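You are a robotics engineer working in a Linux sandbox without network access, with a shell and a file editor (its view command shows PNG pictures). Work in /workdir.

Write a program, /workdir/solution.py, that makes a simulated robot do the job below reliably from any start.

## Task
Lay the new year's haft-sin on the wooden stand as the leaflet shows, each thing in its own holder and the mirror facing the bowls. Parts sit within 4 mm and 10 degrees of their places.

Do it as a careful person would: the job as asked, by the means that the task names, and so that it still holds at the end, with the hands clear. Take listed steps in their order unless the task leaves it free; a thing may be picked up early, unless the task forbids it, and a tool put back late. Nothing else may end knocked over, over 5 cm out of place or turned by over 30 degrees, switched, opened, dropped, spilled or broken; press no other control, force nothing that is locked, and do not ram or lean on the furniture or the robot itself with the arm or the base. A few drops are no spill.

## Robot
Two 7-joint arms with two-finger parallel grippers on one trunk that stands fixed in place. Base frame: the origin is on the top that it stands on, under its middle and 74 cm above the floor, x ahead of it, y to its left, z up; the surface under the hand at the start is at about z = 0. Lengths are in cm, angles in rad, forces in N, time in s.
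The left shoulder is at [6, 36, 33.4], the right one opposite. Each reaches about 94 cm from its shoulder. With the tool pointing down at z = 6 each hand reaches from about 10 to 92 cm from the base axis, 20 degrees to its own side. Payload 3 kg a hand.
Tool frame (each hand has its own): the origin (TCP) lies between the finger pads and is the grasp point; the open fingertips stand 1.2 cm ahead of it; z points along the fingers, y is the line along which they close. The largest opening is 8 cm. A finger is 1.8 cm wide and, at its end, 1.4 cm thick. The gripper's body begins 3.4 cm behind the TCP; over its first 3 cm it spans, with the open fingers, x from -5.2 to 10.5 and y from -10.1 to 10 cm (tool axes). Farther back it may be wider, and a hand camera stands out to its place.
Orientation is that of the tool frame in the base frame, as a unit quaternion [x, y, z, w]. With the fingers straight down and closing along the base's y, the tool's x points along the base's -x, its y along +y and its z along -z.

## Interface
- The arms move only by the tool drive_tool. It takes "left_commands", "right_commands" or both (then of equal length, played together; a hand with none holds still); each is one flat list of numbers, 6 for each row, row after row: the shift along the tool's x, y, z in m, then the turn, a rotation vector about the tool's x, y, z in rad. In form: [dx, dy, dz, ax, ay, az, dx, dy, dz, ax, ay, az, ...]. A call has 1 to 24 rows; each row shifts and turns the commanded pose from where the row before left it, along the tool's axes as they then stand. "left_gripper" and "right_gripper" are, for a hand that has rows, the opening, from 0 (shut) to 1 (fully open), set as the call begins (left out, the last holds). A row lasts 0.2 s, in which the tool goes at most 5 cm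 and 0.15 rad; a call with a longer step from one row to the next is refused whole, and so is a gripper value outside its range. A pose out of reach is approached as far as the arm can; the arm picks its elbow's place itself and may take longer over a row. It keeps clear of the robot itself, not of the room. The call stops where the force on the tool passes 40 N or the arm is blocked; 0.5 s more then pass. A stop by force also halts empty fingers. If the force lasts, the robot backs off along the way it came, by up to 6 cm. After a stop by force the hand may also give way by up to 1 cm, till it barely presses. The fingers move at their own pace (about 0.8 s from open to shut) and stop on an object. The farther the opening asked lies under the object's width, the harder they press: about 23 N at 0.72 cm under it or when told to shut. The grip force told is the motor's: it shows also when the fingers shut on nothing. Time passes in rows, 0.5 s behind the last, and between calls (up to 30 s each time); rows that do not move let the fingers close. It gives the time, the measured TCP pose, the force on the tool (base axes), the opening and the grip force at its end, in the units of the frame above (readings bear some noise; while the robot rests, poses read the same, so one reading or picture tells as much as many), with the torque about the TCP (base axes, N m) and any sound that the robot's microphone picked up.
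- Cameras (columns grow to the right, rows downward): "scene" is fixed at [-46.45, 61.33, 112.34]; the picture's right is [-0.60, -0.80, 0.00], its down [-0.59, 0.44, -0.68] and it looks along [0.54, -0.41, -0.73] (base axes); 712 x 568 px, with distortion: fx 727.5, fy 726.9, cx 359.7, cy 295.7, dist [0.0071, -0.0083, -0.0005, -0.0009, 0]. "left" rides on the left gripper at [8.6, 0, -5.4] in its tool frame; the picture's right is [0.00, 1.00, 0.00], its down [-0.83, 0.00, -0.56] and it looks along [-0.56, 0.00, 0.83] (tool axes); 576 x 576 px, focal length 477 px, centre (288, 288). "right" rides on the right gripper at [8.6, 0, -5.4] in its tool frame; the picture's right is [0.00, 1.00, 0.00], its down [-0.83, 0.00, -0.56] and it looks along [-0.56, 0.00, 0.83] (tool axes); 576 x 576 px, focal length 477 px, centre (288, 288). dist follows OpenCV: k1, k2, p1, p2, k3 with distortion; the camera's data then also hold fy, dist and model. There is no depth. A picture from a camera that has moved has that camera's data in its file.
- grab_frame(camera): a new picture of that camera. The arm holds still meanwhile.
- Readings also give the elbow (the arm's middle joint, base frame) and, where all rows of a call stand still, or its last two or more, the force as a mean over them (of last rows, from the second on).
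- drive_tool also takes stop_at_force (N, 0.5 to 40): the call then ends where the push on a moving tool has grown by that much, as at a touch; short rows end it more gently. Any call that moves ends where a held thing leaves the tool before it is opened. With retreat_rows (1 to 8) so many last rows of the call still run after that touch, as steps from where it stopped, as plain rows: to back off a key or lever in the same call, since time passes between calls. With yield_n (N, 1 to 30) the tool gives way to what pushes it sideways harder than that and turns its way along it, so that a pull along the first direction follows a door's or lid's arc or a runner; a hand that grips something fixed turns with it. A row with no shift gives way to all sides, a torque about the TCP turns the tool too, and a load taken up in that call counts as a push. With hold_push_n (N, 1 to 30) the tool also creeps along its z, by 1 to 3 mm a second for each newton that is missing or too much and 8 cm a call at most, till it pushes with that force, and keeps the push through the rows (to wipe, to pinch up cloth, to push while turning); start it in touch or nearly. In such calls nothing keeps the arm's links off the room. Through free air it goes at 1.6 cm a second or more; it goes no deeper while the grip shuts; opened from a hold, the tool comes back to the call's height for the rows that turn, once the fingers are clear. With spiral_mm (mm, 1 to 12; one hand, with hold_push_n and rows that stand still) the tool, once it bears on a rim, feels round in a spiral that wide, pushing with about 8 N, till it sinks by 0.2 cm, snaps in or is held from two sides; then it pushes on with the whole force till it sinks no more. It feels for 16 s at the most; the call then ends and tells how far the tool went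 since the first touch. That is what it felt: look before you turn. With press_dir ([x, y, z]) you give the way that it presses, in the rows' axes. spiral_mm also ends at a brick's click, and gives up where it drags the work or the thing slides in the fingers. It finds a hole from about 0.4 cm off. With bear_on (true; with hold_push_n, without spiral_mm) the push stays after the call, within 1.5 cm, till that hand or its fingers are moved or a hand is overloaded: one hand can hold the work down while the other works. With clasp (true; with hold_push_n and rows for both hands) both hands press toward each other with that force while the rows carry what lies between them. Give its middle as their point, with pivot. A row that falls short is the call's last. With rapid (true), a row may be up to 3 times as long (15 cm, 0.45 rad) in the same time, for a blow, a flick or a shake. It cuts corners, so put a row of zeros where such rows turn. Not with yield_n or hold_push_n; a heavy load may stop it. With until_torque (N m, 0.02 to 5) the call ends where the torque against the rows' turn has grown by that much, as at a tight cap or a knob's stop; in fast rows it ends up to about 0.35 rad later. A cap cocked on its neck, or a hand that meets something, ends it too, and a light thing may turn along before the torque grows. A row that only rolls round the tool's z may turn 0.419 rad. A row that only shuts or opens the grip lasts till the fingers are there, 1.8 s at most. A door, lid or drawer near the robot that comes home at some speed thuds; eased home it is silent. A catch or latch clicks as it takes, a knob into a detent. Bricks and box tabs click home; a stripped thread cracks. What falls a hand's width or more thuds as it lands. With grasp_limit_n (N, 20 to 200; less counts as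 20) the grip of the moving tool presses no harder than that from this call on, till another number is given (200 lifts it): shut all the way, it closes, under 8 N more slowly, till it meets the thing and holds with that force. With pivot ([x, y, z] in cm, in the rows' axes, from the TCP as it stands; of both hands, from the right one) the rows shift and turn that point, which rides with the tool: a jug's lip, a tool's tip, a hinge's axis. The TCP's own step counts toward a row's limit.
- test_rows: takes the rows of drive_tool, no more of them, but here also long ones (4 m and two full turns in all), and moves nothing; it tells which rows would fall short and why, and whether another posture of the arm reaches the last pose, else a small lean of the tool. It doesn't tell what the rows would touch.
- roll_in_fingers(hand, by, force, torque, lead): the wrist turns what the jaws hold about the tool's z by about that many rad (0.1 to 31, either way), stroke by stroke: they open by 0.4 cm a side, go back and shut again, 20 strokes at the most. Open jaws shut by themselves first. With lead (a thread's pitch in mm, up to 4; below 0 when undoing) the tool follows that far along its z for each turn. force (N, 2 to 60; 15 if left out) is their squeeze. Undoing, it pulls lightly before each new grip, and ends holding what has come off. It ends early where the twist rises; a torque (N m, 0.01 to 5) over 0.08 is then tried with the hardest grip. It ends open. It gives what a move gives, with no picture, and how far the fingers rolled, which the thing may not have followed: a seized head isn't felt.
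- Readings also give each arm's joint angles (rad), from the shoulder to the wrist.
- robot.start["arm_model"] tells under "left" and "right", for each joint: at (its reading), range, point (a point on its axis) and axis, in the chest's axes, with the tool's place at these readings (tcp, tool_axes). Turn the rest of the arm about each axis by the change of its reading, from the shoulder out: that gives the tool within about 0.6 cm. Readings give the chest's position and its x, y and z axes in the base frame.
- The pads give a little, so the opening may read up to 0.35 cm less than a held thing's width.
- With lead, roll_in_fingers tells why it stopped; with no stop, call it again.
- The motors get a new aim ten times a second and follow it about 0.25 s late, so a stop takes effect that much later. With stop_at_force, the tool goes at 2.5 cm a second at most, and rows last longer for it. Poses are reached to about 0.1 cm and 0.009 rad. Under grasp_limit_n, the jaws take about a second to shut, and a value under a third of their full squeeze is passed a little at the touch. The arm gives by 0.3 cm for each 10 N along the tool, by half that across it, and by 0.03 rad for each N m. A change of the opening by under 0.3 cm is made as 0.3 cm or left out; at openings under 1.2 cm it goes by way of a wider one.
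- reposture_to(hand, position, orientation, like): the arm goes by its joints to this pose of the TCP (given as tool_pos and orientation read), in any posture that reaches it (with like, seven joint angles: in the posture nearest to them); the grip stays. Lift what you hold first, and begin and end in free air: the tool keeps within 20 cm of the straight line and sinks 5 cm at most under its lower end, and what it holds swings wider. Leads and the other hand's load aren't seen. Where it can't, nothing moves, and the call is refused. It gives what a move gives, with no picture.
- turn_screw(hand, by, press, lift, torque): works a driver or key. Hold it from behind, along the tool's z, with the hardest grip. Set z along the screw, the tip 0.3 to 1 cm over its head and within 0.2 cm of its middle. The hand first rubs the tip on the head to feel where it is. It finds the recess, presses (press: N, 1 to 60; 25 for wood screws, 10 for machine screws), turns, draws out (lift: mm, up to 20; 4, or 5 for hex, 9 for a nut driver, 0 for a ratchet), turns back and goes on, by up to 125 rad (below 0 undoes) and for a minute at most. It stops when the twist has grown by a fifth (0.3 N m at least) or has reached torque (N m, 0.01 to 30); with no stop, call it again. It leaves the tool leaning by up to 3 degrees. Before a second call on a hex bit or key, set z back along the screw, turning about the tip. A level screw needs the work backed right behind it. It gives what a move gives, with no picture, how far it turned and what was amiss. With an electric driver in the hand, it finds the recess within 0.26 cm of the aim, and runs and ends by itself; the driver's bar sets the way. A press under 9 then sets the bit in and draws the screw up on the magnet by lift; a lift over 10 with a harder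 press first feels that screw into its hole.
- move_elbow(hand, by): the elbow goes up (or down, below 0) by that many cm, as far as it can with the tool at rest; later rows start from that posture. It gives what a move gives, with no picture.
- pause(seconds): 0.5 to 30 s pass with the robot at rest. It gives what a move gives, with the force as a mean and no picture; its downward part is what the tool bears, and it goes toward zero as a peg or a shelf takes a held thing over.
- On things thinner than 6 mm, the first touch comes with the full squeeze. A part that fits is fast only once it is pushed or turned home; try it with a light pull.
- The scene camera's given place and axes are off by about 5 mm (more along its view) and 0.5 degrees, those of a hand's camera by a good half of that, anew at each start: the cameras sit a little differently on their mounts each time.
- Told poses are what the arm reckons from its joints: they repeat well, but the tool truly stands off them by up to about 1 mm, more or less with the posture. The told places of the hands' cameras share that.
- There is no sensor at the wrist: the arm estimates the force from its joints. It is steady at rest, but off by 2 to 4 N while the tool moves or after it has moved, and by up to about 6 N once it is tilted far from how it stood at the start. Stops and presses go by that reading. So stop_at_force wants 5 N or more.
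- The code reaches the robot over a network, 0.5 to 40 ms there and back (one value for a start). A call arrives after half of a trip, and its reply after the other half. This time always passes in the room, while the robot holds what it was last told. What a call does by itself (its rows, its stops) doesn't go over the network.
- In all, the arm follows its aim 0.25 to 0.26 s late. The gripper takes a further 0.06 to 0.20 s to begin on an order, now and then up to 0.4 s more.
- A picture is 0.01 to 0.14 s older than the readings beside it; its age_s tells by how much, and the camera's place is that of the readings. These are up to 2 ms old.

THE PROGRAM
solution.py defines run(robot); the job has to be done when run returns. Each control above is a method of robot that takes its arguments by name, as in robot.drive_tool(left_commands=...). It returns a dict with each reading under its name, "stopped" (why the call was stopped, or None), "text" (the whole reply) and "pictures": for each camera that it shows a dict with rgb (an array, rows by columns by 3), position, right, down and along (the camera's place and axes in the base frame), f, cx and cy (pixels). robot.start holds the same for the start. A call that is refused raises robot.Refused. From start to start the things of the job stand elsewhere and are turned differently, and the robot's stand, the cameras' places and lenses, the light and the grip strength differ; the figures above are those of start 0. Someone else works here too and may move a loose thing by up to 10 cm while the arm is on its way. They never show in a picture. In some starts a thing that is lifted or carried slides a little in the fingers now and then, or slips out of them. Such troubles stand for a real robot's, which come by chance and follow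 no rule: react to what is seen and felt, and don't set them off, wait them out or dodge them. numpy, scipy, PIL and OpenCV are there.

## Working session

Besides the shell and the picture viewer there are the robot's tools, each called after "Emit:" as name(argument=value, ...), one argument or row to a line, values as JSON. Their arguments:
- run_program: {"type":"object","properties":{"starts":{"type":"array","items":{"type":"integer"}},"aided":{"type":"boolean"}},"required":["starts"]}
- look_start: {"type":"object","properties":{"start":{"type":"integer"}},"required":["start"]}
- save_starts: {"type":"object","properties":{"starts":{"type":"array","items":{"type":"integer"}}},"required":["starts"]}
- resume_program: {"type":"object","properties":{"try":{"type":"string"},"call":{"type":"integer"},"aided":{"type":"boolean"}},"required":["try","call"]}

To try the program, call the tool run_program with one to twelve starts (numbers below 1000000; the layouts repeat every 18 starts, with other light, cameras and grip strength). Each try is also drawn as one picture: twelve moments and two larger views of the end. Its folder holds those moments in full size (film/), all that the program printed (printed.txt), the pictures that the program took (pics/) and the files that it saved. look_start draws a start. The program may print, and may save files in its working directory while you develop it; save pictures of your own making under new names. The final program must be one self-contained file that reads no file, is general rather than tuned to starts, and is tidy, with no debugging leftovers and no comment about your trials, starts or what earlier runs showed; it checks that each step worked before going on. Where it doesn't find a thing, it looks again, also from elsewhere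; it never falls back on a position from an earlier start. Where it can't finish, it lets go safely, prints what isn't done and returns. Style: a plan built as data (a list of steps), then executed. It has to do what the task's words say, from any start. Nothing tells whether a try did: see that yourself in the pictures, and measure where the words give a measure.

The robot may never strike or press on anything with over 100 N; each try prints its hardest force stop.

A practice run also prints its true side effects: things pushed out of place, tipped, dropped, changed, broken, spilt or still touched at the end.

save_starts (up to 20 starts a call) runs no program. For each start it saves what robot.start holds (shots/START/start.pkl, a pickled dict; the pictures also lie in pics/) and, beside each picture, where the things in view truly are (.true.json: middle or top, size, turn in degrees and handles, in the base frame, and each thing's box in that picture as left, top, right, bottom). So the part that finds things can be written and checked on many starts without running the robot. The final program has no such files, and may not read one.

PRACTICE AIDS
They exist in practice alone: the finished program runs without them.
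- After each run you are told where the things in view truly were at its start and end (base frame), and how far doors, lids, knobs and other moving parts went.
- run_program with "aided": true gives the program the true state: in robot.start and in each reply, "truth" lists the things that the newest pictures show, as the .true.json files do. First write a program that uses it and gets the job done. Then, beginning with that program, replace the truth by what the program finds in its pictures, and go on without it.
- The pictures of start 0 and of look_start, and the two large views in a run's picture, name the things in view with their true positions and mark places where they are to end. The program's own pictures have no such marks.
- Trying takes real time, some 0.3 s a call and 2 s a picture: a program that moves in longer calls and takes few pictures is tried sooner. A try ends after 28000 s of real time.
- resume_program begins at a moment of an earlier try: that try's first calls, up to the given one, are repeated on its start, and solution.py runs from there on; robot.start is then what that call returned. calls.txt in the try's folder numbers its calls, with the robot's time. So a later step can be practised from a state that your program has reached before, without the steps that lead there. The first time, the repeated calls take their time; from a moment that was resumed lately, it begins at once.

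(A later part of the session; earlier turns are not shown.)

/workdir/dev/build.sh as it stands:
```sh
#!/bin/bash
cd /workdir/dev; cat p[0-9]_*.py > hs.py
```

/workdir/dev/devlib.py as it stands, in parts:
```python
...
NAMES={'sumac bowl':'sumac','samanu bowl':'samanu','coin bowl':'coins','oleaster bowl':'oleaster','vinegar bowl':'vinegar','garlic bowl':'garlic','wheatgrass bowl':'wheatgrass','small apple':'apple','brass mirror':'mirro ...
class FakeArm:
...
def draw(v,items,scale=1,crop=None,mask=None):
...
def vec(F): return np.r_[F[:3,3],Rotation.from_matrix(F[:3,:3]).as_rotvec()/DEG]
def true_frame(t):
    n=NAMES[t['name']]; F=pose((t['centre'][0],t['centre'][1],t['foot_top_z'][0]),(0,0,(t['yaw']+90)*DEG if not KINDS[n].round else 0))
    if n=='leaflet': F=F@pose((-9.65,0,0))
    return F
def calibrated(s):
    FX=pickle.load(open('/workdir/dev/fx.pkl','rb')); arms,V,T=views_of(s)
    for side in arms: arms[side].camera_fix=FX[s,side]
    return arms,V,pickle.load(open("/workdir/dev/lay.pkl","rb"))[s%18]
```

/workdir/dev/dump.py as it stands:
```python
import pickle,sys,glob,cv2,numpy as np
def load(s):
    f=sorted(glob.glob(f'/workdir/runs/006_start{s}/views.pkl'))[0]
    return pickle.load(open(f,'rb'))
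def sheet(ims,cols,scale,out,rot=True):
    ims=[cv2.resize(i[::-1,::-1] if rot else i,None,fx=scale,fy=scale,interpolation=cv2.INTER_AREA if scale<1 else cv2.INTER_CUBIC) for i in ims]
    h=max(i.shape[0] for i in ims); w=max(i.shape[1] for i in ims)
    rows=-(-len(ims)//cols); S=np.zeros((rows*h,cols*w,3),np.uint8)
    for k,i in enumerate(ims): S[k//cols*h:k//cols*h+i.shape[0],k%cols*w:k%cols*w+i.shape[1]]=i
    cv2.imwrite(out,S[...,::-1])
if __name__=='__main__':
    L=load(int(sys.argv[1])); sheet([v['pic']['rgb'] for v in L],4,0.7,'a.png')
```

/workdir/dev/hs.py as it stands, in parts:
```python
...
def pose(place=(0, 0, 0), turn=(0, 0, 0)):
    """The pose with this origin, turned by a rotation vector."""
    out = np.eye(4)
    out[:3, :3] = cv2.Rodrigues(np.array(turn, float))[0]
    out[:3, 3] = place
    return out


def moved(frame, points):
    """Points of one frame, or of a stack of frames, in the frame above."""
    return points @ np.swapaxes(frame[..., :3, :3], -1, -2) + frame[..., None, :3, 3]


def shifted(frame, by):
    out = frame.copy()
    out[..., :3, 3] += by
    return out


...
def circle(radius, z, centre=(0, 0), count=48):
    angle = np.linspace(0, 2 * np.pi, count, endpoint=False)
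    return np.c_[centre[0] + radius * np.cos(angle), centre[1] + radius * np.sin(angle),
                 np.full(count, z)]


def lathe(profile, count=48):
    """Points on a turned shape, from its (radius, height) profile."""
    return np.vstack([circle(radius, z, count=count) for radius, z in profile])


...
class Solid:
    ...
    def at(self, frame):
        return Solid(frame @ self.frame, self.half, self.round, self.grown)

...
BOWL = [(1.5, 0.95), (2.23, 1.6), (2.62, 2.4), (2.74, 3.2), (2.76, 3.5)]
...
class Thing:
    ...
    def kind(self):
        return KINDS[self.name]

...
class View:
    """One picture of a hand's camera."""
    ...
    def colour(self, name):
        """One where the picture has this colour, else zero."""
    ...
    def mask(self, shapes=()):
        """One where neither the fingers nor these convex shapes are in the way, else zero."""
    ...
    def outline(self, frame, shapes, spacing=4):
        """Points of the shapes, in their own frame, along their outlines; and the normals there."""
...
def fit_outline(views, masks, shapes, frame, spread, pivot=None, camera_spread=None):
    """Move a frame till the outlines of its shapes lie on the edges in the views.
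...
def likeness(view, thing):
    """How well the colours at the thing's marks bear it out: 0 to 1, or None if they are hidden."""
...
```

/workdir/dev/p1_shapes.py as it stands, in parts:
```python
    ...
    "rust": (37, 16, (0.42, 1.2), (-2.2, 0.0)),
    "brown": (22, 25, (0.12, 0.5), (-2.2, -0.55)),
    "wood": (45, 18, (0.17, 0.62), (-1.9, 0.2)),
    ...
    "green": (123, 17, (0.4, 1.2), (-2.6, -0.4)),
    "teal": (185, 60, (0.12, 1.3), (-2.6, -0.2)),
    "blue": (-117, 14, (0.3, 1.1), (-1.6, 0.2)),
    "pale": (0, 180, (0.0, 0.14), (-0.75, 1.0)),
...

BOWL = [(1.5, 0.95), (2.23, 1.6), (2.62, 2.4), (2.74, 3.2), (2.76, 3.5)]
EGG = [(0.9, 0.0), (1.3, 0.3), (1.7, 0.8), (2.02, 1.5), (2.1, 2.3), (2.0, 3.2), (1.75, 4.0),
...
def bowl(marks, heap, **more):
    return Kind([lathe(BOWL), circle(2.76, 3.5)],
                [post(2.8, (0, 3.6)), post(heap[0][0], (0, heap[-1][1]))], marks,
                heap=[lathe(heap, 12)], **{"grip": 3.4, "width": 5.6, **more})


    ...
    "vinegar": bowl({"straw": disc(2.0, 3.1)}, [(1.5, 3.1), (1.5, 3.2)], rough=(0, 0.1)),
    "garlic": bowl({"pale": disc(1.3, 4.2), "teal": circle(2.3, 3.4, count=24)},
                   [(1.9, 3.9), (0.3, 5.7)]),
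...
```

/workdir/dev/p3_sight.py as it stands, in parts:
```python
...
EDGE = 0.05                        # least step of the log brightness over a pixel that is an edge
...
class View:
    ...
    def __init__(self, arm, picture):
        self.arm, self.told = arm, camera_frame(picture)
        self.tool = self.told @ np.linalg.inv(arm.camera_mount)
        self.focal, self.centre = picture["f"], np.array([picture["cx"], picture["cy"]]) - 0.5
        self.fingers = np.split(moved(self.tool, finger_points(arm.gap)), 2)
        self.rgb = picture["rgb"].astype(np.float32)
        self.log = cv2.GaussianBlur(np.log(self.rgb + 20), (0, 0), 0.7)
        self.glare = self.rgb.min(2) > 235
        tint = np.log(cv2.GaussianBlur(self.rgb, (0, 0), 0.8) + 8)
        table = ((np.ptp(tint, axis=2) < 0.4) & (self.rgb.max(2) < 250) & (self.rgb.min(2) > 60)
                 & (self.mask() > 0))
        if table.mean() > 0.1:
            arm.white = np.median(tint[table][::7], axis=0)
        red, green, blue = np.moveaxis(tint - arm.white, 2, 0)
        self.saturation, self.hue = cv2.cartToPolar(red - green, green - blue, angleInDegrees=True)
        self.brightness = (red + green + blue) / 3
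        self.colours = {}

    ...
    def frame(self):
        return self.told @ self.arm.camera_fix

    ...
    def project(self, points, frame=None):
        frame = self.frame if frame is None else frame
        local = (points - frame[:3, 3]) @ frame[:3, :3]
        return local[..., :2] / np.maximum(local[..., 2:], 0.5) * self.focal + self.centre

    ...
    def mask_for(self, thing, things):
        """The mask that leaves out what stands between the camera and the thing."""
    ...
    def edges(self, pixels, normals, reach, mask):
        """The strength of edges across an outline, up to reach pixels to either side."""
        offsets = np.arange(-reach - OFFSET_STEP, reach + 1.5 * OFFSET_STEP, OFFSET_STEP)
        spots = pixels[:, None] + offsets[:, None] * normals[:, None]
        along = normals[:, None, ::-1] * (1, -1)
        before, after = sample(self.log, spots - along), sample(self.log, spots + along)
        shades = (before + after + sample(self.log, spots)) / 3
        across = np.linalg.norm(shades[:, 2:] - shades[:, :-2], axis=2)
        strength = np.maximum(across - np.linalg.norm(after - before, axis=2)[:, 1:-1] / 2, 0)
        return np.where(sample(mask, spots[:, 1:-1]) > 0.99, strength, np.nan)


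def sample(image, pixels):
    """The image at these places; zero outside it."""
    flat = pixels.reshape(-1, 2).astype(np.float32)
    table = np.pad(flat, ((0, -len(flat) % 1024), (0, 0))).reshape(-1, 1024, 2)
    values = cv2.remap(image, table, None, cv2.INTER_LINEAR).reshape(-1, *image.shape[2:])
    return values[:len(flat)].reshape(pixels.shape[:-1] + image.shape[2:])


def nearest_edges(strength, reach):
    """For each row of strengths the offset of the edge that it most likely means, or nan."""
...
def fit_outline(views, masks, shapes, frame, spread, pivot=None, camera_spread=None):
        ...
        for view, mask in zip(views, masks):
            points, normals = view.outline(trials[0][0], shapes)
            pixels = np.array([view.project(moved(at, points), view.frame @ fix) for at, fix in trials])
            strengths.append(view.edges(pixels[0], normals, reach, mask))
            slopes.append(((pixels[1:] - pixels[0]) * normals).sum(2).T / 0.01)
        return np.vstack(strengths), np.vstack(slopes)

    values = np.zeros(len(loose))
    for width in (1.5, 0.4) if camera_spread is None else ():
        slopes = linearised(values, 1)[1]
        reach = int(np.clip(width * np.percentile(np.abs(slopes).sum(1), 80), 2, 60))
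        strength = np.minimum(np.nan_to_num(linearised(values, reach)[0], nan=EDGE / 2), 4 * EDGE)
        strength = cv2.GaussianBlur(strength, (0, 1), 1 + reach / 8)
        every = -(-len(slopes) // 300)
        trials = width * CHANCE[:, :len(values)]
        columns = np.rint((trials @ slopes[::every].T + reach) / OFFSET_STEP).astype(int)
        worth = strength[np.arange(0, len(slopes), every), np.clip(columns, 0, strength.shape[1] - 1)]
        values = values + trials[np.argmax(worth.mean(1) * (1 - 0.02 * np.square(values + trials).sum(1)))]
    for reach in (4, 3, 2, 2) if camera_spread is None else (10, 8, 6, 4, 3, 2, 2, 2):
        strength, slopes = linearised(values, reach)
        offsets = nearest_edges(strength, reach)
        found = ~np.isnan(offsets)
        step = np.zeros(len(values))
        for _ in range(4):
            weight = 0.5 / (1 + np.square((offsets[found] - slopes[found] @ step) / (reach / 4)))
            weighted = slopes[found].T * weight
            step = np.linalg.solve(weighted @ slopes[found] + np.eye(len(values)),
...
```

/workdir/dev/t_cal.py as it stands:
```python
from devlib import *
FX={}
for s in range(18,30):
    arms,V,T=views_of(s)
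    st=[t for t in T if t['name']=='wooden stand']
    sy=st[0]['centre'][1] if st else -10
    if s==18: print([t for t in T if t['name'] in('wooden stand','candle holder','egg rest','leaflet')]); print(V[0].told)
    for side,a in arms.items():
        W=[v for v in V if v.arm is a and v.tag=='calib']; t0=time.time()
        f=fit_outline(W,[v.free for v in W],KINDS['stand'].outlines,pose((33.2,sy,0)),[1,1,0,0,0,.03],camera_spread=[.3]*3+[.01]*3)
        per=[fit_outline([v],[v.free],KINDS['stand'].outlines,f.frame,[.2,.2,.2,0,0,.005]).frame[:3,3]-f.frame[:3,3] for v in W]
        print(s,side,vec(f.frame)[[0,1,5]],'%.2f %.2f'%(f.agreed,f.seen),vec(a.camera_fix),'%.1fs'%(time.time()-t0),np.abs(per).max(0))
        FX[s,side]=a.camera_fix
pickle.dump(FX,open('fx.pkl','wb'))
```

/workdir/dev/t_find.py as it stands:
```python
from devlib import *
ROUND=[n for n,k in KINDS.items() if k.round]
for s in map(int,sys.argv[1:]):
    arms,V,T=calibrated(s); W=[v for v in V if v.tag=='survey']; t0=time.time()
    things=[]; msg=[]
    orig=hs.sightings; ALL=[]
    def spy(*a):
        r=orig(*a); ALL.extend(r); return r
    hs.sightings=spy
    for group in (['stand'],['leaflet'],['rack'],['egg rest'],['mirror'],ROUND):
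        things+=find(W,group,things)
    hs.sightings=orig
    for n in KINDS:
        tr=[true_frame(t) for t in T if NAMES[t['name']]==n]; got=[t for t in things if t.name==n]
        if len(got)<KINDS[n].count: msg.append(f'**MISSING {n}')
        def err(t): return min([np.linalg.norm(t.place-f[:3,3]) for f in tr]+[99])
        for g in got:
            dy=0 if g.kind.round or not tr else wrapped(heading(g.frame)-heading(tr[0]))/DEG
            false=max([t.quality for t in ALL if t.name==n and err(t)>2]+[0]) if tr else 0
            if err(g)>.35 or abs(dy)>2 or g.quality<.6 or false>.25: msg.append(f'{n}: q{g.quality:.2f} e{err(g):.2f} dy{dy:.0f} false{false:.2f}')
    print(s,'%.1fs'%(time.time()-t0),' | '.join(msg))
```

View /workdir/dev/b.png

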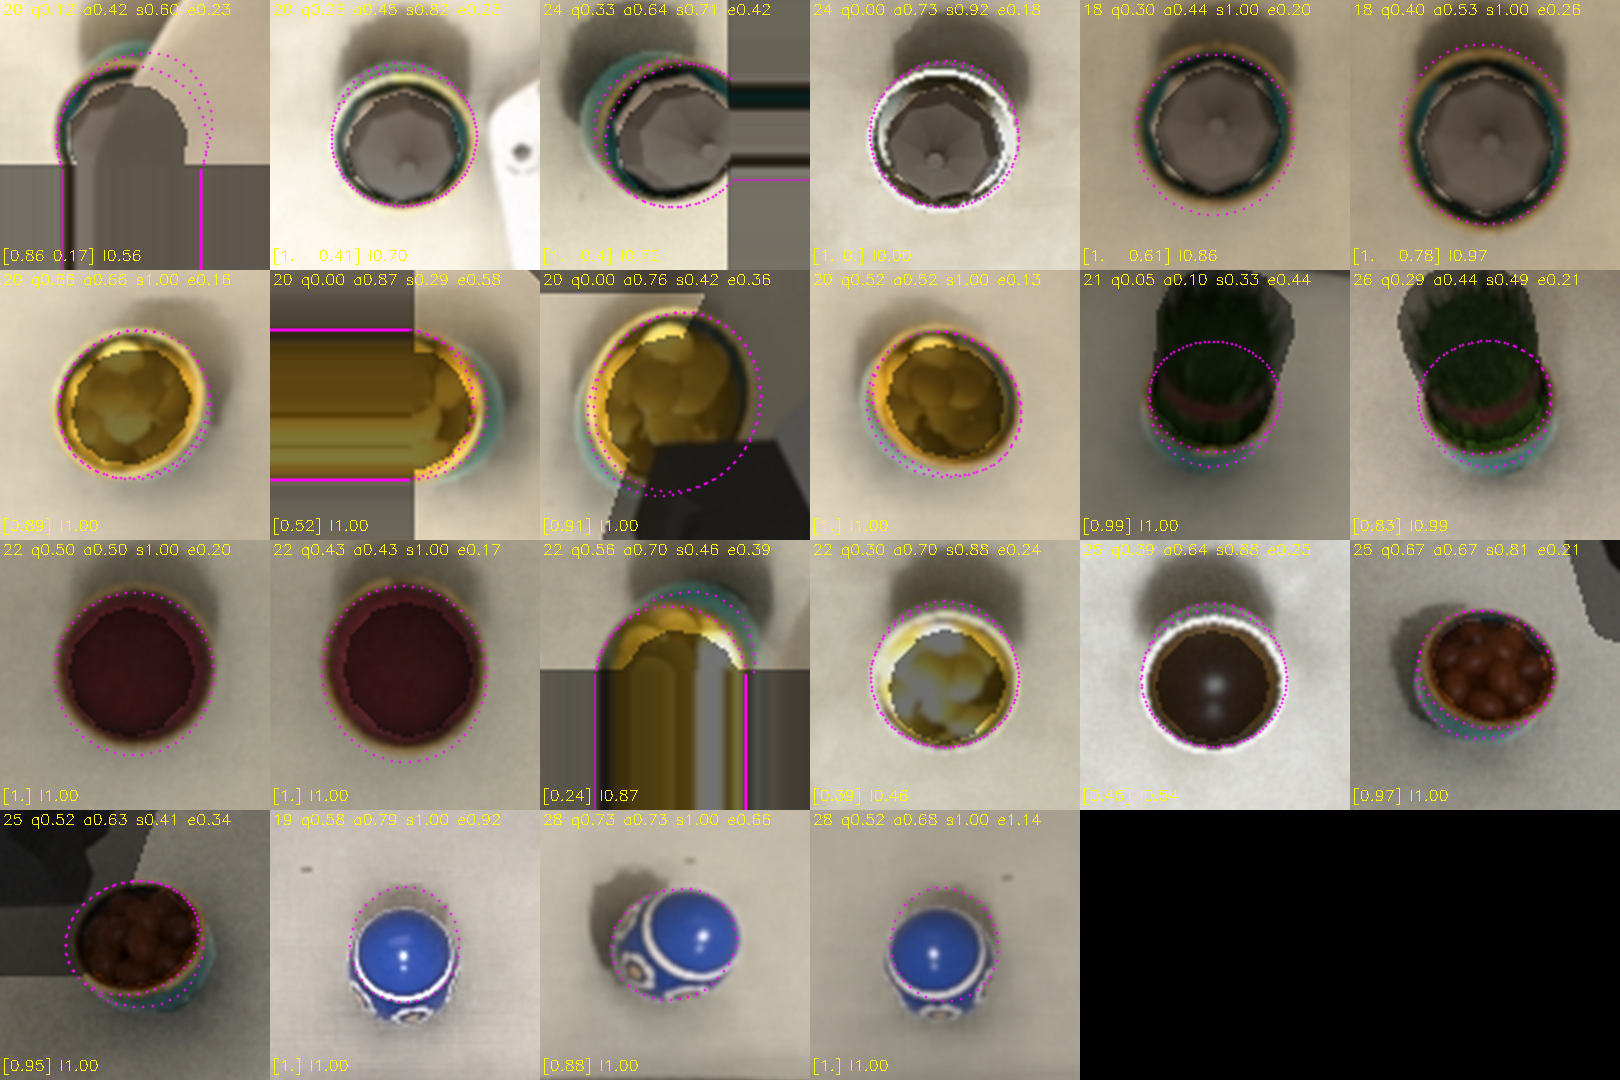

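```bash
cd /workdir/dev; python3 - <<'EOF'
from devlib import *
B=pickle.load(open('/workdir/runs/005_start12/log.pkl','rb'))
print(B[0].keys())
print([(i,b['cam'],b.get('tag')) for i,b in enumerate(B)])
sheet([b['pic']['rgb'] for b in B[:32]],8,0.42,'b.png')
EOF
```

```text
dict_keys(['cam', 'pic', 'st', 'truth'])
[(0, 'right', None), (1, 'right', None), (2, 'right', None), (3, 'right', None), (4, 'right', None), (5, 'left', None), (6, 'left', None), (7, 'left', None), (8, 'left', None), (9, 'right', None), (10, 'right', None), (11, 'left', None), (12, 'left', None), (13, 'left', None), (14, 'left', None), (15, 'left', None), (16, 'right', None), (17, 'right', None), (18, 'left', None), (19, 'left', None), (20, 'left', None), (21, 'left', None), (22, 'left', None), (23, 'right', None), (24, 'right', None), (25, 'left', None), (26, 'left', None), (27, 'left', None), (28, 'left', None), (29, 'left', None), (30, 'right', None), (31, 'right', None), (32, 'left', None)]
```

View /workdir/dev/b.png

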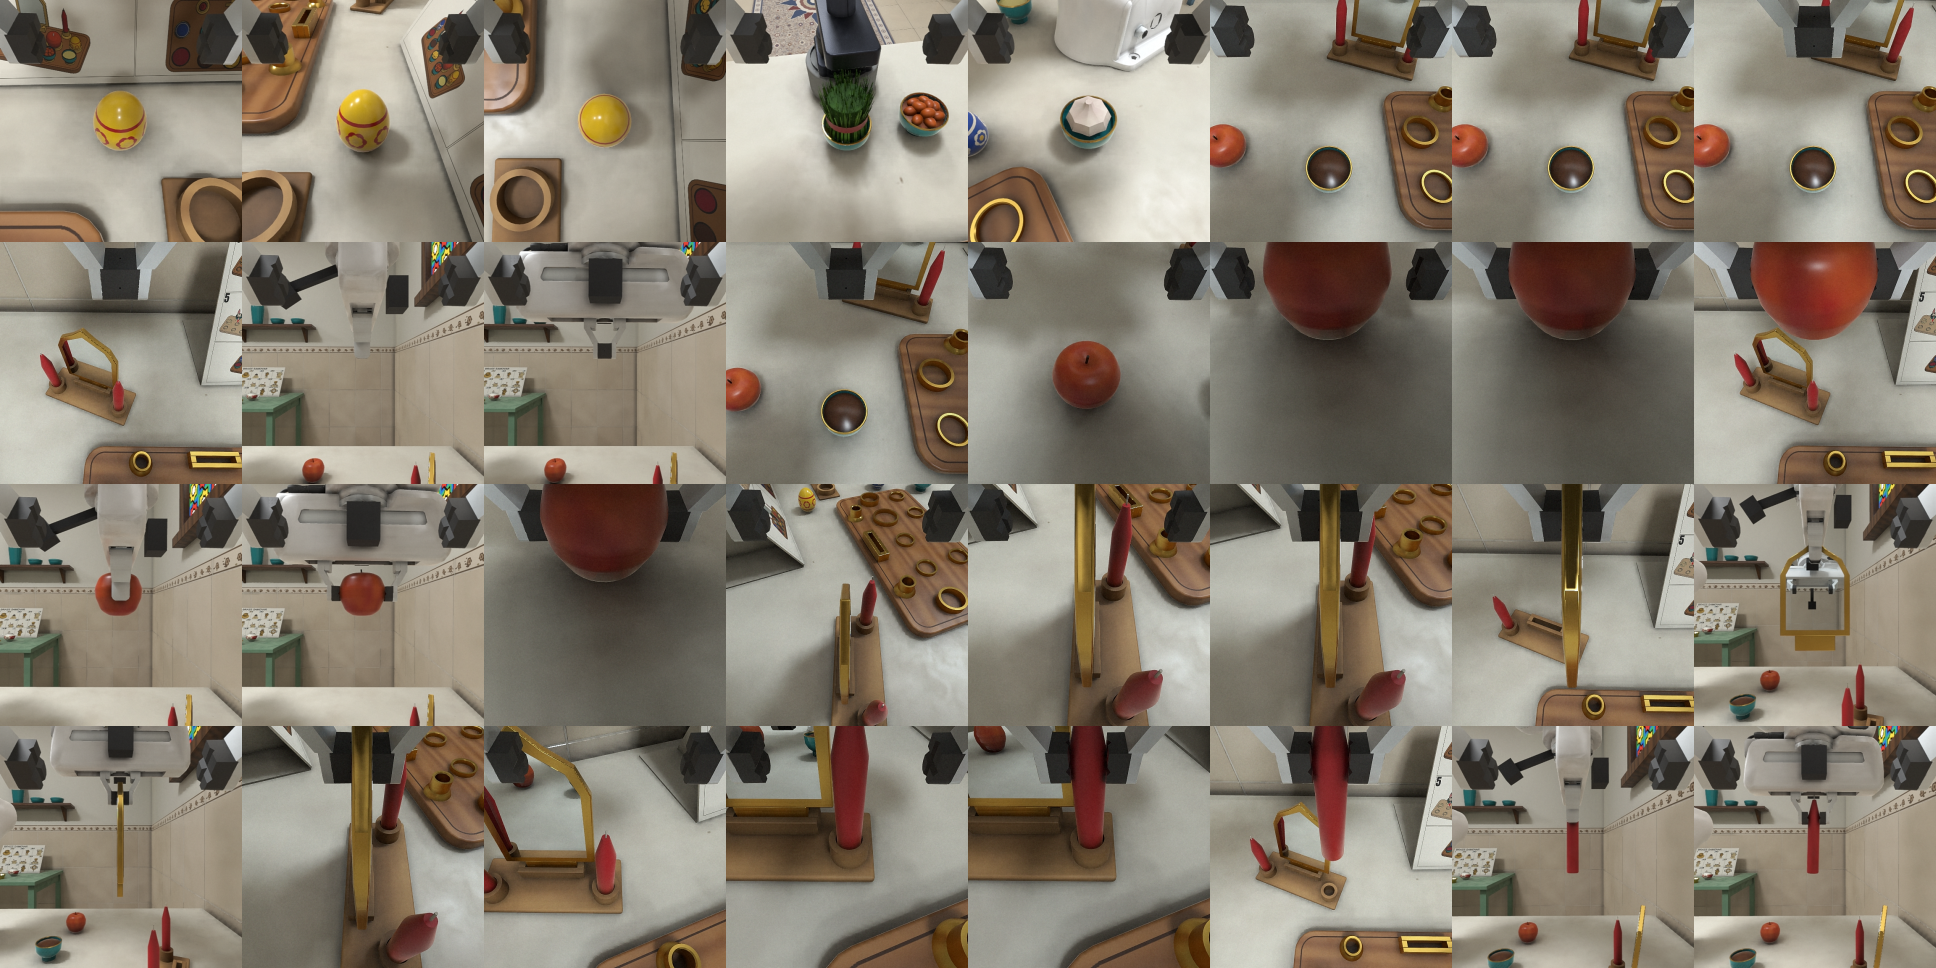

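```bash
cd /workdir/dev; cat >> devlib.py <<'EOF'
def old_views(run):
    B=pickle.load(open(f'/workdir/runs/{run}_start12/log.pkl','rb')); fx=np.load('/workdir/dev/ba1.npy'); out=[]
    for b in B:
        if b['cam']=='scene': out.append(None); continue
        st=b['st']; side=b['cam']; tool=pose(st[side+'_tool_pos'],Rotation.from_quat(st[side+'_orientation']).as_rotvec())
        a=FakeArm(side,tool,b['pic']); f=fx[:6] if side=='right' else fx[6:12]; a.camera_fix=pose(f[:3],f[3:]); a.gap=st[side+'_finger_gap']
        out.append(View(a,b['pic']))
    return out
EOF
cat > t_rim.py <<'EOF'
from devlib import *
B=old_views('005'); ims=[]
sh=[lathe(BOWL),circle(2.76,3.5),circle(2.55,3.6)]
for i,p,sc in ((4,(16.8,-20.5,0),4),(5,(29.3,29.1,0),5),(3,(9.9,8.1,0),4),(23,(29.3,29.1,0),7)):
    v=B[i]; f=fit_outline([v],[v.mask()],sh,pose(p),(.4,.4,0 if i!=23 else .3,0,0,0)); print(vec(f.frame),f.agreed)
    ims.append(draw(v,[(f.frame,sh)],sc,640)); 
sheet(ims,2,1,'b.png')
EOF
python3 t_rim.py
```

```text
[ 16.64 -20.55   0.     0.     0.     0.  ] 0.6227758007117438
[29.19 29.5   0.    0.    0.    0.  ] 0.7008196721311475
[9.76 8.26 0.   0.   0.   0.  ] 0.576271186440678
[29.13 29.28  0.08  0.    0.    0.  ] 0.8017241379310345
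```

View /workdir/dev/b.png

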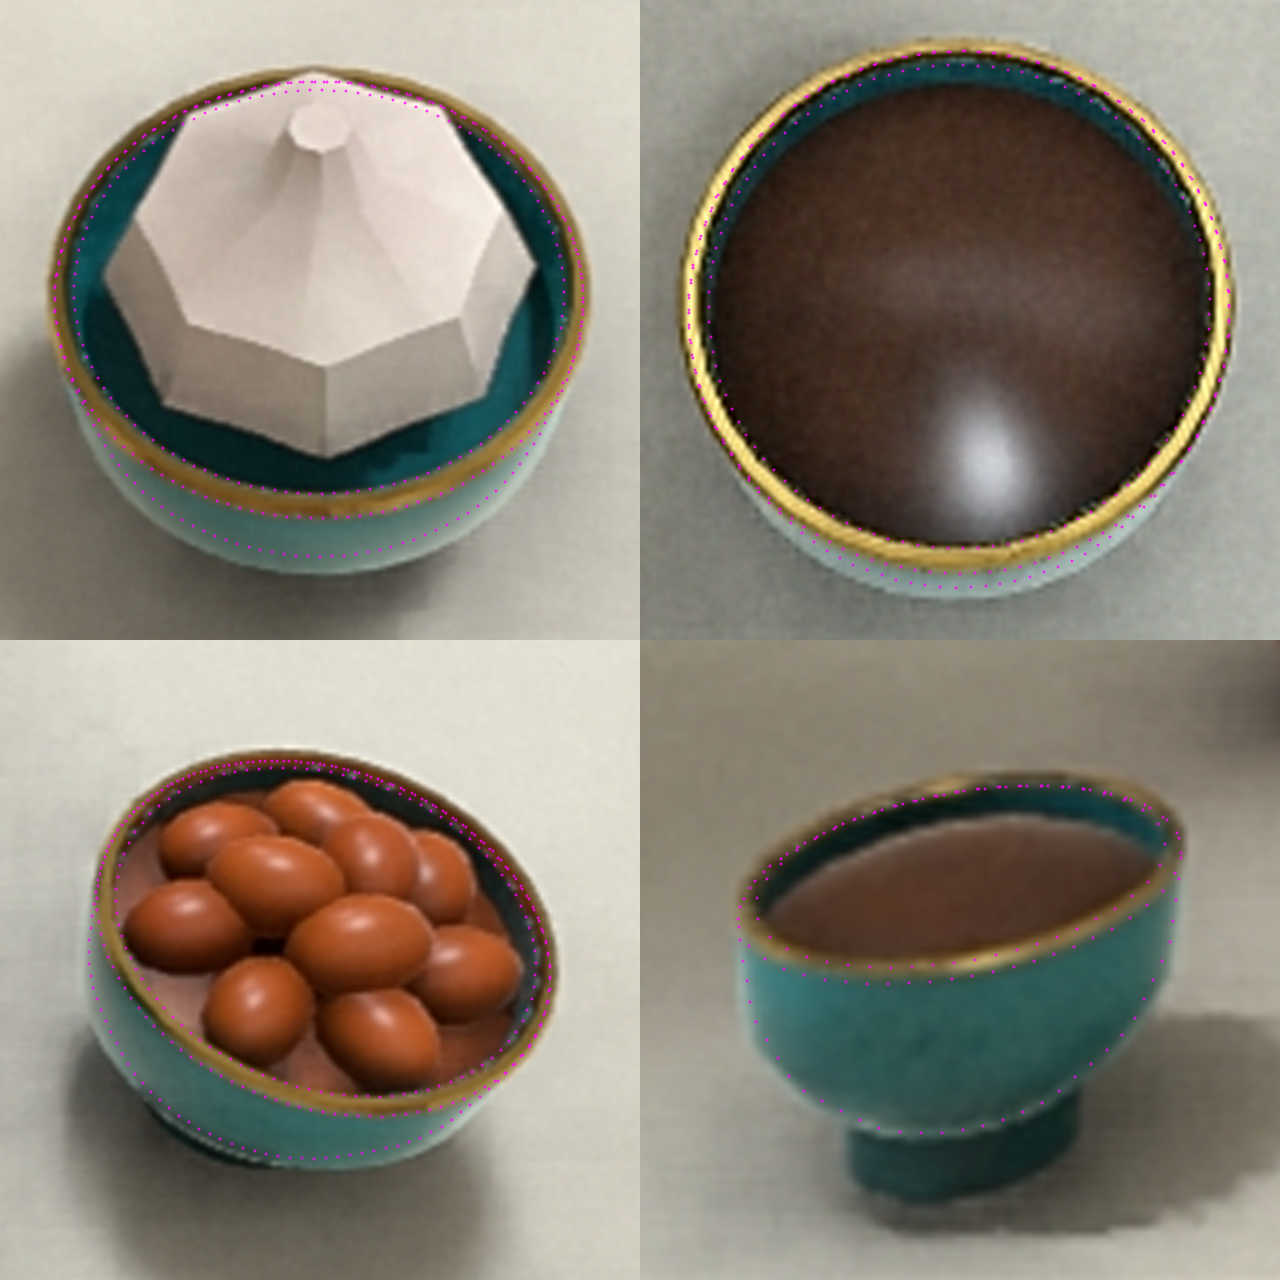

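```bash
cd /workdir/dev; python3 - <<'EOF'
s=open('p3_sight.py').read()
s=s.replace('''        self.log = cv2.GaussianBlur(np.log(self.rgb + 20), (0, 0), 0.7)
''','''        log = cv2.GaussianBlur(np.log(self.rgb + 20), (0, 0), 0.7)
        self.shades = 2.5 * log - 1.9 * log.mean(2, keepdims=True)     # hue counts more than shadow
''').replace('self.log,','self.shades,')
open('p3_sight.py','w').write(s)
EOF
./build.sh
cat > shapefit.py <<'EOF'
from devlib import *
from scipy.optimize import least_squares
def shapefit(items,make,p,sig,reaches=(6,4,3,2,2,1.5),shift=(1,1,.05)):
    # items: (view,frame,mask); per item free shift
    p=np.array(p,float); p0=p.copy(); n=len(p); d=np.zeros((len(items),3))
    for reach in reaches:
        rows=[];rhs=[]
        for k,(v,F,mask) in enumerate(items):
            G=shifted(F,d[k]); S=make(p); Sd=[make(p+1e-3*np.eye(n)[j]) for j in range(n)]
            for si,shape in enumerate(S):
                uv=v.project(moved(G,shape)); o=cv2.convexHull(uv.astype('f4'),returnPoints=False)[:,0]; o2=np.roll(o,-1)
                e=uv[o2]-uv[o]; l=np.linalg.norm(e,axis=1); c=np.cumsum(l); t=np.arange(0,c[-1]-1e-3,3); s=np.searchsorted(c,t,'right'); w=((c[s]-t)/l[s])[:,None]
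                N=e[s,::-1]*(1,-1)/l[s,None]; at=lambda sh,G:v.project(moved(G,sh[o][s]*w+sh[o2][s]*(1-w)))
                u=at(shape,G); off=nearest_edges(v.edges(u,N,reach,mask),reach); ok=~np.isnan(off)
                J=np.zeros((len(u),n+3*len(items)))
                for j in range(n): J[:,j]=((at(Sd[j][si],G)-u)*N).sum(1)/1e-3
                for j in range(3): J[:,n+3*k+j]=((at(shape,shifted(G,1e-3*np.eye(3)[j]))-u)*N).sum(1)/1e-3
                rows.append(J[ok]); rhs.append(off[ok])
        J=np.vstack(rows); r=np.concatenate(rhs); x=np.zeros(J.shape[1]); pr=1/np.r_[sig*np.ones(n),np.tile(shift,len(items))]**2; cur=np.r_[p-p0,d.ravel()]
        for _ in range(6):
            w=.3/(1+((r-J@x)/(reach/4))**2); x=np.linalg.solve((J.T*w)@J+np.diag(pr),(J.T*w)@r-pr*cur)
        p=p+x[:n]; d=d+x[n:].reshape(-1,3)
    print('p',p,'medres %.2f'%np.median(abs(r-J@x)),'n',len(items),'shift rms',d.std(0))
    return p,[shifted(F,d[k]) for k,(v,F,m) in enumerate(items)]
def gather(names,starts=(18,20,21,22,23,24,25,27),maxd=46):
    out=[]
    for s in starts:
        arms,V,T=calibrated(s); things=[Thing(NAMES[t['name']],true_frame(t)) for t in T]
        for th in things:
            if th.name not in names: continue
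            for v in V:
                m=v.mask_for(th,things)
                if np.linalg.norm(v.frame[:3,3]-th.place)<maxd and sample(v.mask(),v.project(moved(th.frame,th.kind.hull))).min()>.99 and (likeness(v,th) or 0)>.7: out.append((v,th.frame,m))
    return out
EOF
cat > t_rim.py <<'EOF'
from shapefit import *
B=old_views('005'); ims=[]
def bowl(p):
    R,z,t=p[:3]; rim=[(R+t*np.cos(a),z+t*np.sin(a)) for a in np.linspace(-1.2,1.2,5)]
    return [lathe([(p[4],1.0),(p[5],1.5),(p[6],2.1),(p[7],2.8)]+rim),lathe(rim),circle(p[3],p[8])]
it=[(B[i],pose(p),B[i].mask()) for i,p in ((4,(16.62,-20.5,0)),(5,(29.2,29.45,0)),(3,(9.7,8.3,0)),(23,(29.13,29.28,0)),(24,(29.13,29.28,0)))]
it[0]=(it[0][0],it[0][1],B[4].mask([moved(it[0][1],lathe([(2.1,3.9),(.3,5.7)]))]))
p0=[2.71,3.52,.12,2.59,1.8,2.35,2.65,2.78,3.52]
p,F=shapefit(it,bowl,p0,.1,(4,3,3,2,2,1.5))
for (v,_,m),f,sc in zip(it,F,(3,4,3,6)): ims.append(draw(v,[(f,bowl(p))],sc,480))
G=gather(['sumac','samanu','vinegar','oleaster']); q,F=shapefit(G,bowl,p,.1,(2,2,1.5,1.5,1.5),(.2,.2,.02))
for (v,_,m),f in list(zip(G,F))[::5][:4]: ims.append(draw(v,[(f,bowl(p))],5,480))
sheet(ims,4,1,'b.png')
EOF
python3 t_rim.py
```

```text
p [2.79 3.51 0.03 2.59 1.74 2.39 2.75 2.78 3.56] medres 0.30 n 5 shift rms [0.05 0.06 0.02]
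p [2.77 3.53 0.01 2.58 1.74 2.39 2.73 2.78 3.54] medres 0.19 n 8 shift rms [0.04 0.04 0.  ]
```

View /workdir/dev/b.png

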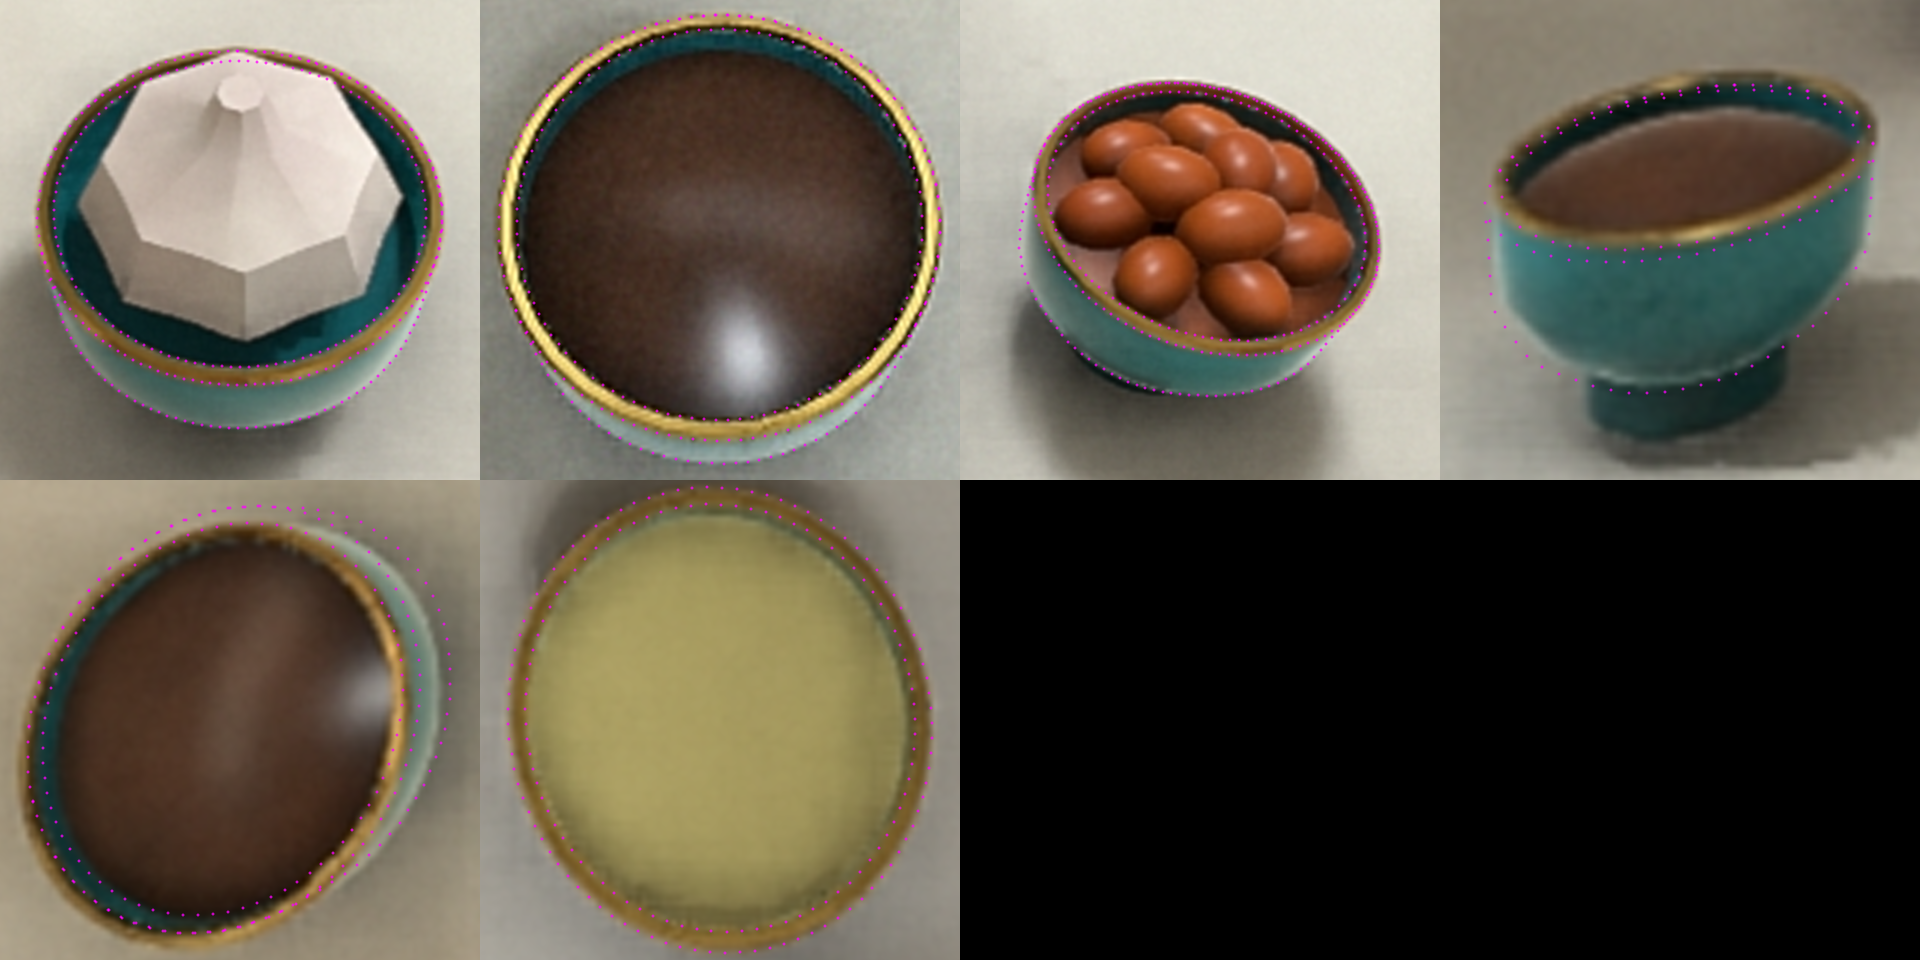

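```bash
cd /workdir/dev; python3 - <<'EOF'
s=open('p1_shapes.py').read()
s=s.replace("BOWL = [(1.5, 0.95), (2.23, 1.6), (2.62, 2.4), (2.74, 3.2), (2.76, 3.5)]","BOWL = [(1.7, 1.0), (2.35, 1.5), (2.68, 2.1), (2.78, 2.8), (2.8, 3.55)]")
s=s.replace("[lathe(BOWL), circle(2.76, 3.5)]","[lathe(BOWL), circle(2.8, 3.52), circle(2.59, 3.58)]")
s=s.replace('''    "teal": (185, 60, (0.12, 1.3), (-2.6, -0.2)),
''','''    "dark": (0, 180, (0.0, 1.5), (-3.5, -0.5)),
''').replace('"teal": circle(2.3, 3.4, count=24)','"dark": circle(2.35, 3.5, count=24)')
s=s.replace('''"brown": (22, 25, (0.12, 0.5), (-2.2, -0.55))''','''"brown": (20, 30, (0.1, 0.5), (-2.4, -0.5))''')
open('p1_shapes.py','w').write(s)
s=open('p3_sight.py').read()
s=s.replace("for width in (1.5, 0.4) if","for width in (1.5, 0.5, 0.2) if").replace("strength = cv2.GaussianBlur(strength, (0, 1), 1 + reach / 8)","strength = cv2.GaussianBlur(strength, (0, 1), 0.5 + reach / 12)").replace("for reach in (4, 3, 2, 2) if","for reach in (2, 2, 2) if")
s=s.replace("nan=EDGE / 2), 4 * EDGE)","nan=EDGE / 2), 3 * EDGE)")
open('p3_sight.py','w').write(s)
s=open('t_find.py').read()
s=s.replace("or abs(dy)>2 or g.quality<.6 or false>.25","or 2<abs(dy)<178 or g.quality<.55 or false>g.quality-.3")
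open('t_find.py','w').write(s)
EOF
./build.sh; python3 t_cal.py | cut -c1-120 | tail -24; python3 t_find.py 18 19 20 21 22 23 24 25 26 27 28 29
```

```text
[{'name': 'leaflet', 'centre': [61.2, -17.0, 13.3], 'size': [42.0, 19.3, 26.5], 'yaw': -81.0, 'tilt': 0, 'foot_top_z': [
[[-0.17  0.93  0.33 31.13]
 [ 0.99  0.16  0.05 48.76]
 [-0.    0.33 -0.94 54.75]
 [ 0.    0.    0.    1.  ]]
18 4.3s sumac: q0.50 e0.11 dy0 false0.00 | **MISSING garlic | **MISSING wheatgrass | blue egg: q0.55 e0.19 dy0 false0.00 | leaflet: q0.48 e0.05 dy-0 false0.14
19 4.3s **MISSING garlic | wheatgrass: q0.53 e0.13 dy0 false0.00 | candle: q0.53 e0.29 dy0 false0.00 | mirror: q0.82 e0.44 dy-179 false0.12 | rack: q0.99 e0.45 dy0 false0.06
20 4.2s **MISSING coins | **MISSING garlic | wheatgrass: q0.31 e0.15 dy0 false0.00 | yellow egg: q0.49 e16.48 dy0 false0.49 | blue egg: q0.47 e0.15 dy0 false0.00 | mirror: q0.86 e0.19 dy-2 false0.16 | leaflet: q0.52 e0.04 dy-0 false0.13
21 4.0s **MISSING garlic | **MISSING wheatgrass | yellow egg: q0.52 e0.05 dy0 false0.26 | apple: q0.82 e0.37 dy0 false0.01 | candle: q0.53 e0.18 dy0 false0.00 | rack: q0.67 e0.39 dy0 false0.03
22 4.3s sumac: q0.48 e0.17 dy0 false0.00 | **MISSING coins | oleaster: q0.53 e0.40 dy0 false0.12 | vinegar: q0.72 e0.47 dy0 false0.00 | **MISSING garlic | wheatgrass: q0.32 e0.35 dy0 false0.00 | yellow egg: q0.66 e0.10 dy0 false0.60 | candle: q0.55 e0.29 dy0 false0.00 | mirror: q0.80 e0.38 dy177 false0.25 | leaflet: q0.52 e99.00 dy0 false0.00
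23 4.2s **MISSING garlic | wheatgrass: q0.48 e0.18 dy0 false0.00 | yellow egg: q0.54 e0.05 dy0 false0.35 | leaflet: q0.71 e99.00 dy0 false0.00
24 4.1s **MISSING garlic | wheatgrass: q0.40 e0.21 dy0 false0.00
25 4.2s **MISSING samanu | **MISSING garlic | wheatgrass: q0.42 e0.04 dy0 false0.00 | yellow egg: q0.55 e0.06 dy0 false0.55
26 4.1s sumac: q0.50 e0.09 dy0 false0.00 | **MISSING garlic | **MISSING wheatgrass | yellow egg: q0.57 e0.24 dy0 false0.31 | leaflet: q0.47 e0.12 dy-1 false0.34
27 3.8s **MISSING garlic | **MISSING wheatgrass | mirror: q0.42 e0.39 dy-177 false0.18 | leaflet: q0.75 e99.00 dy0 false0.00 | rack: q0.51 e0.15 dy-0 false0.00
28 4.1s oleaster: q0.63 e0.35 dy0 false0.38 | vinegar: q0.68 e0.51 dy0 false0.03 | **MISSING garlic | blue egg: q0.57 e0.64 dy0 false0.00 | candle: q0.52 e0.16 dy0 false0.00 | rack: q0.80 e0.74 dy1 false0.02
29 4.3s **MISSING garlic | wheatgrass: q0.44 e0.14 dy0 false0.00 | yellow egg: q0.50 e0.31 dy0 false0.40 | candle: q0.48 e0.30 dy0 false0.07 | candle: q0.46 e0.18 dy0 false0.07 | mirror: q0.64 e0.02 dy-3 false0.23Traceback (most recent call last):
  File "/workdir/dev/t_cal.py", line 10, in <module>
    f=fit_outline(W,[v.free for v in W],KINDS['stand'].outlines,pose((33.2,sy,0)),[1,1,0,0,0,.03],camera_spread=[.3]*3+[.01]*3)
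                     ^^^^^^
AttributeError: 'View' object has no attribute 'free'. Did you mean: 'frame'?
```

```bash
cd /workdir/dev; sed -i 's/v\.free/v.mask()/g' t_cal.py; python3 t_cal.py | tail -24 | cut -c1-120 | awk 'NR%3==0'
cat > t_comp.py <<'EOF'
from devlib import *
from collections import defaultdict
D=defaultdict(list)
PAIRS={'yellow egg':['coins'],'coins':['yellow egg'],'apple':['oleaster'],'oleaster':['apple']}
for s in range(18,30):
    arms,V,T=calibrated(s); things=[Thing(NAMES[t['name']],true_frame(t)) for t in T]
    for th0 in things:
      for n in [th0.name]+PAIRS.get(th0.name,[]):
        th=replace(th0,name=n); others=[t for t in things if t is not th0]
        if not th.kind.grip: continue
        for v in V:
            if sample(v.mask(),v.project(moved(th.frame,th.kind.hull))).mean()<.95: continue
            f=fit_outline([v],[v.mask_for(th,others)],th.kind.outlines,shifted(th.frame,(.3,-.2,0)),(1,1,0,0,0,0 if th.kind.round else .07))
            m=replace(th,frame=f.frame); p,N=v.outline(m.frame,m.kind.outlines[:1]); out=v.project(moved(m.frame,p))+3*N
            px=v.project(moved(m.frame,list(m.kind.marks.values())[0]))
            D[n+('' if n==th0.name else ' ON '+th0.name)].append([likeness(v,m) or 0,f.agreed,f.seen,sample(v.colour(list(m.kind.marks)[-1]),out).mean(),np.linalg.norm(m.place-th.place),np.abs(np.diff(sample(v.brightness,px))).mean()])
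for n,d in sorted(D.items()):
    d=np.array(d); print('%-20s%3d'%(n,len(d)),*['%s%s'%(l,np.percentile(d[:,i],[10,50,90])) for i,l in enumerate(['like','agr','seen','spill','err','rough'])])
EOF
python3 t_comp.py
```

```text
19 left [33.13 -9.92 -0.06] 0.54 0.89 [ 0.3   0.05 -0.97  0.11 -0.01 -0.18] 0.3s [0.17 0.08 0.72]
20 right [33.24 10.02  0.02] 0.58 1.00 [ 0.2  -1.07 -1.4  -1.8  -0.23  0.08] 0.3s [0.1  0.05 0.39]
22 left [33.3   9.97  0.05] 0.56 1.00 [-0.1   0.08 -1.01 -0.61  0.16 -0.24] 0.3s [0.11 0.07 0.47]
23 right [33.17 -5.02  0.2 ] 0.61 1.00 [ 0.2   0.17 -0.82  0.25 -0.23 -0.07] 0.4s [0.17 0.07 0.77]
25 left [33.26  5.01 -0.45] 0.54 0.98 [-0.05  0.13 -1.12 -0.67 -0.11  0.35] 0.3s [0.19 0.14 0.64]
26 right [ 33.08 -20.07   0.44] 0.55 1.00 [-0.1   0.31 -0.91  0.04 -0.3  -0.47] 0.4s [0.18 0.12 0.35]
28 left [33.2  -9.96 -0.11] 0.56 0.90 [ 0.08  0.34 -1.52  0.32 -0.15 -0.09] 0.4s [0.14 0.05 0.34]
29 right [ 33.16 -20.01   0.23] 0.54 1.00 [ 0.04 -0.08 -0.74 -0.2   0.1   0.05] 0.3s [0.24 0.11 0.25]
apple                35 like[1. 1. 1.] agr[0.63 0.83 1.  ] seen[1. 1. 1.] spill[0. 0. 0.] err[0.19 0.37 0.59] rough[0.08 0.1  0.12]
apple ON oleaster    53 like[0.01 0.04 0.12] agr[0.45 0.6  0.82] seen[1. 1. 1.] spill[0. 0. 0.] err[0.24 0.53 0.92] rough[0.24 0.3  0.43]
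blue egg             54 like[1. 1. 1.] agr[0.51 0.65 0.77] seen[1. 1. 1.] spill[0. 0. 0.] err[0.21 0.45 1.01] rough[0.06 0.08 0.1 ]
candle               61 like[0.89 1.   1.  ] agr[0.54 0.64 0.81] seen[1. 1. 1.] spill[0. 0. 0.] err[0.16 0.37 0.65] rough[0.06 0.09 0.16]
coins                28 like[0.87 1.   1.  ] agr[0.47 0.61 0.7 ] seen[0.76 0.89 0.98] spill[0. 0. 0.] err[0.12 0.3  0.63] rough[0.13 0.21 0.29]
coins ON yellow egg  37 like[0.65 0.79 0.87] agr[0.04 0.15 0.26] seen[0.72 0.78 0.86] spill[0. 0. 0.] err[0.35 0.55 0.79] rough[0.08 0.11 0.14]
garlic               35 like[0.9 1.  1. ] agr[0.47 0.63 0.72] seen[0.77 0.9  0.99] spill[0.02 0.24 0.3 ] err[0.21 0.36 0.66] rough[0.03 0.05 0.07]
mirror               15 like[0.76 0.9  1.  ] agr[0.63 0.74 0.91] seen[0.95 1.   1.  ] spill[0.   0.   0.08] err[0.07 0.22 0.4 ] rough[0.19 0.23 0.28]
oleaster             52 like[1. 1. 1.] agr[0.5  0.72 0.82] seen[0.7  0.83 0.99] spill[0. 0. 0.] err[0.14 0.39 0.76] rough[0.24 0.3  0.39]
oleaster ON apple    35 like[0.11 0.19 0.41] agr[0.45 0.62 0.77] seen[0.72 0.87 0.94] spill[0. 0. 0.] err[0.2  0.29 0.58] rough[0.08 0.1  0.12]
samanu               36 like[0.9 1.  1. ] agr[0.48 0.69 0.77] seen[0.76 0.87 0.93] spill[0. 0. 0.] err[0.21 0.38 0.67] rough[0.08 0.14 0.19]
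sumac                37 like[0.92 1.   1.  ] agr[0.47 0.7  0.8 ] seen[0.75 0.9  0.97] spill[0. 0. 0.] err[0.17 0.38 0.93] rough[0.03 0.04 0.06]
vinegar              63 like[0.76 1.   1.  ] agr[0.59 0.71 0.86] seen[0.87 0.98 1.  ] spill[0. 0. 0.] err[0.21 0.43 0.69] rough[0.01 0.02 0.04]
wheatgrass           50 like[0.96 1.   1.  ] agr[0.46 0.62 0.8 ] seen[0.27 0.39 0.49] spill[0.04 0.25 0.29] err[0.21 0.42 0.77] rough[0.1  0.16 0.2 ]
yellow egg           41 like[1. 1. 1.] agr[0.55 0.81 0.93] seen[0.89 1.   1.  ] spill[0. 0. 0.] err[0.16 0.47 0.78] rough[0.04 0.06 0.08]
yellow egg ON coins  31 like[0.68 1.   1.  ] agr[0.45 0.54 0.71] seen[0.95 1.   1.  ] spill[0.25 0.39 0.53] err[0.54 0.86 1.22] rough[0.07 0.11 0.15]
```

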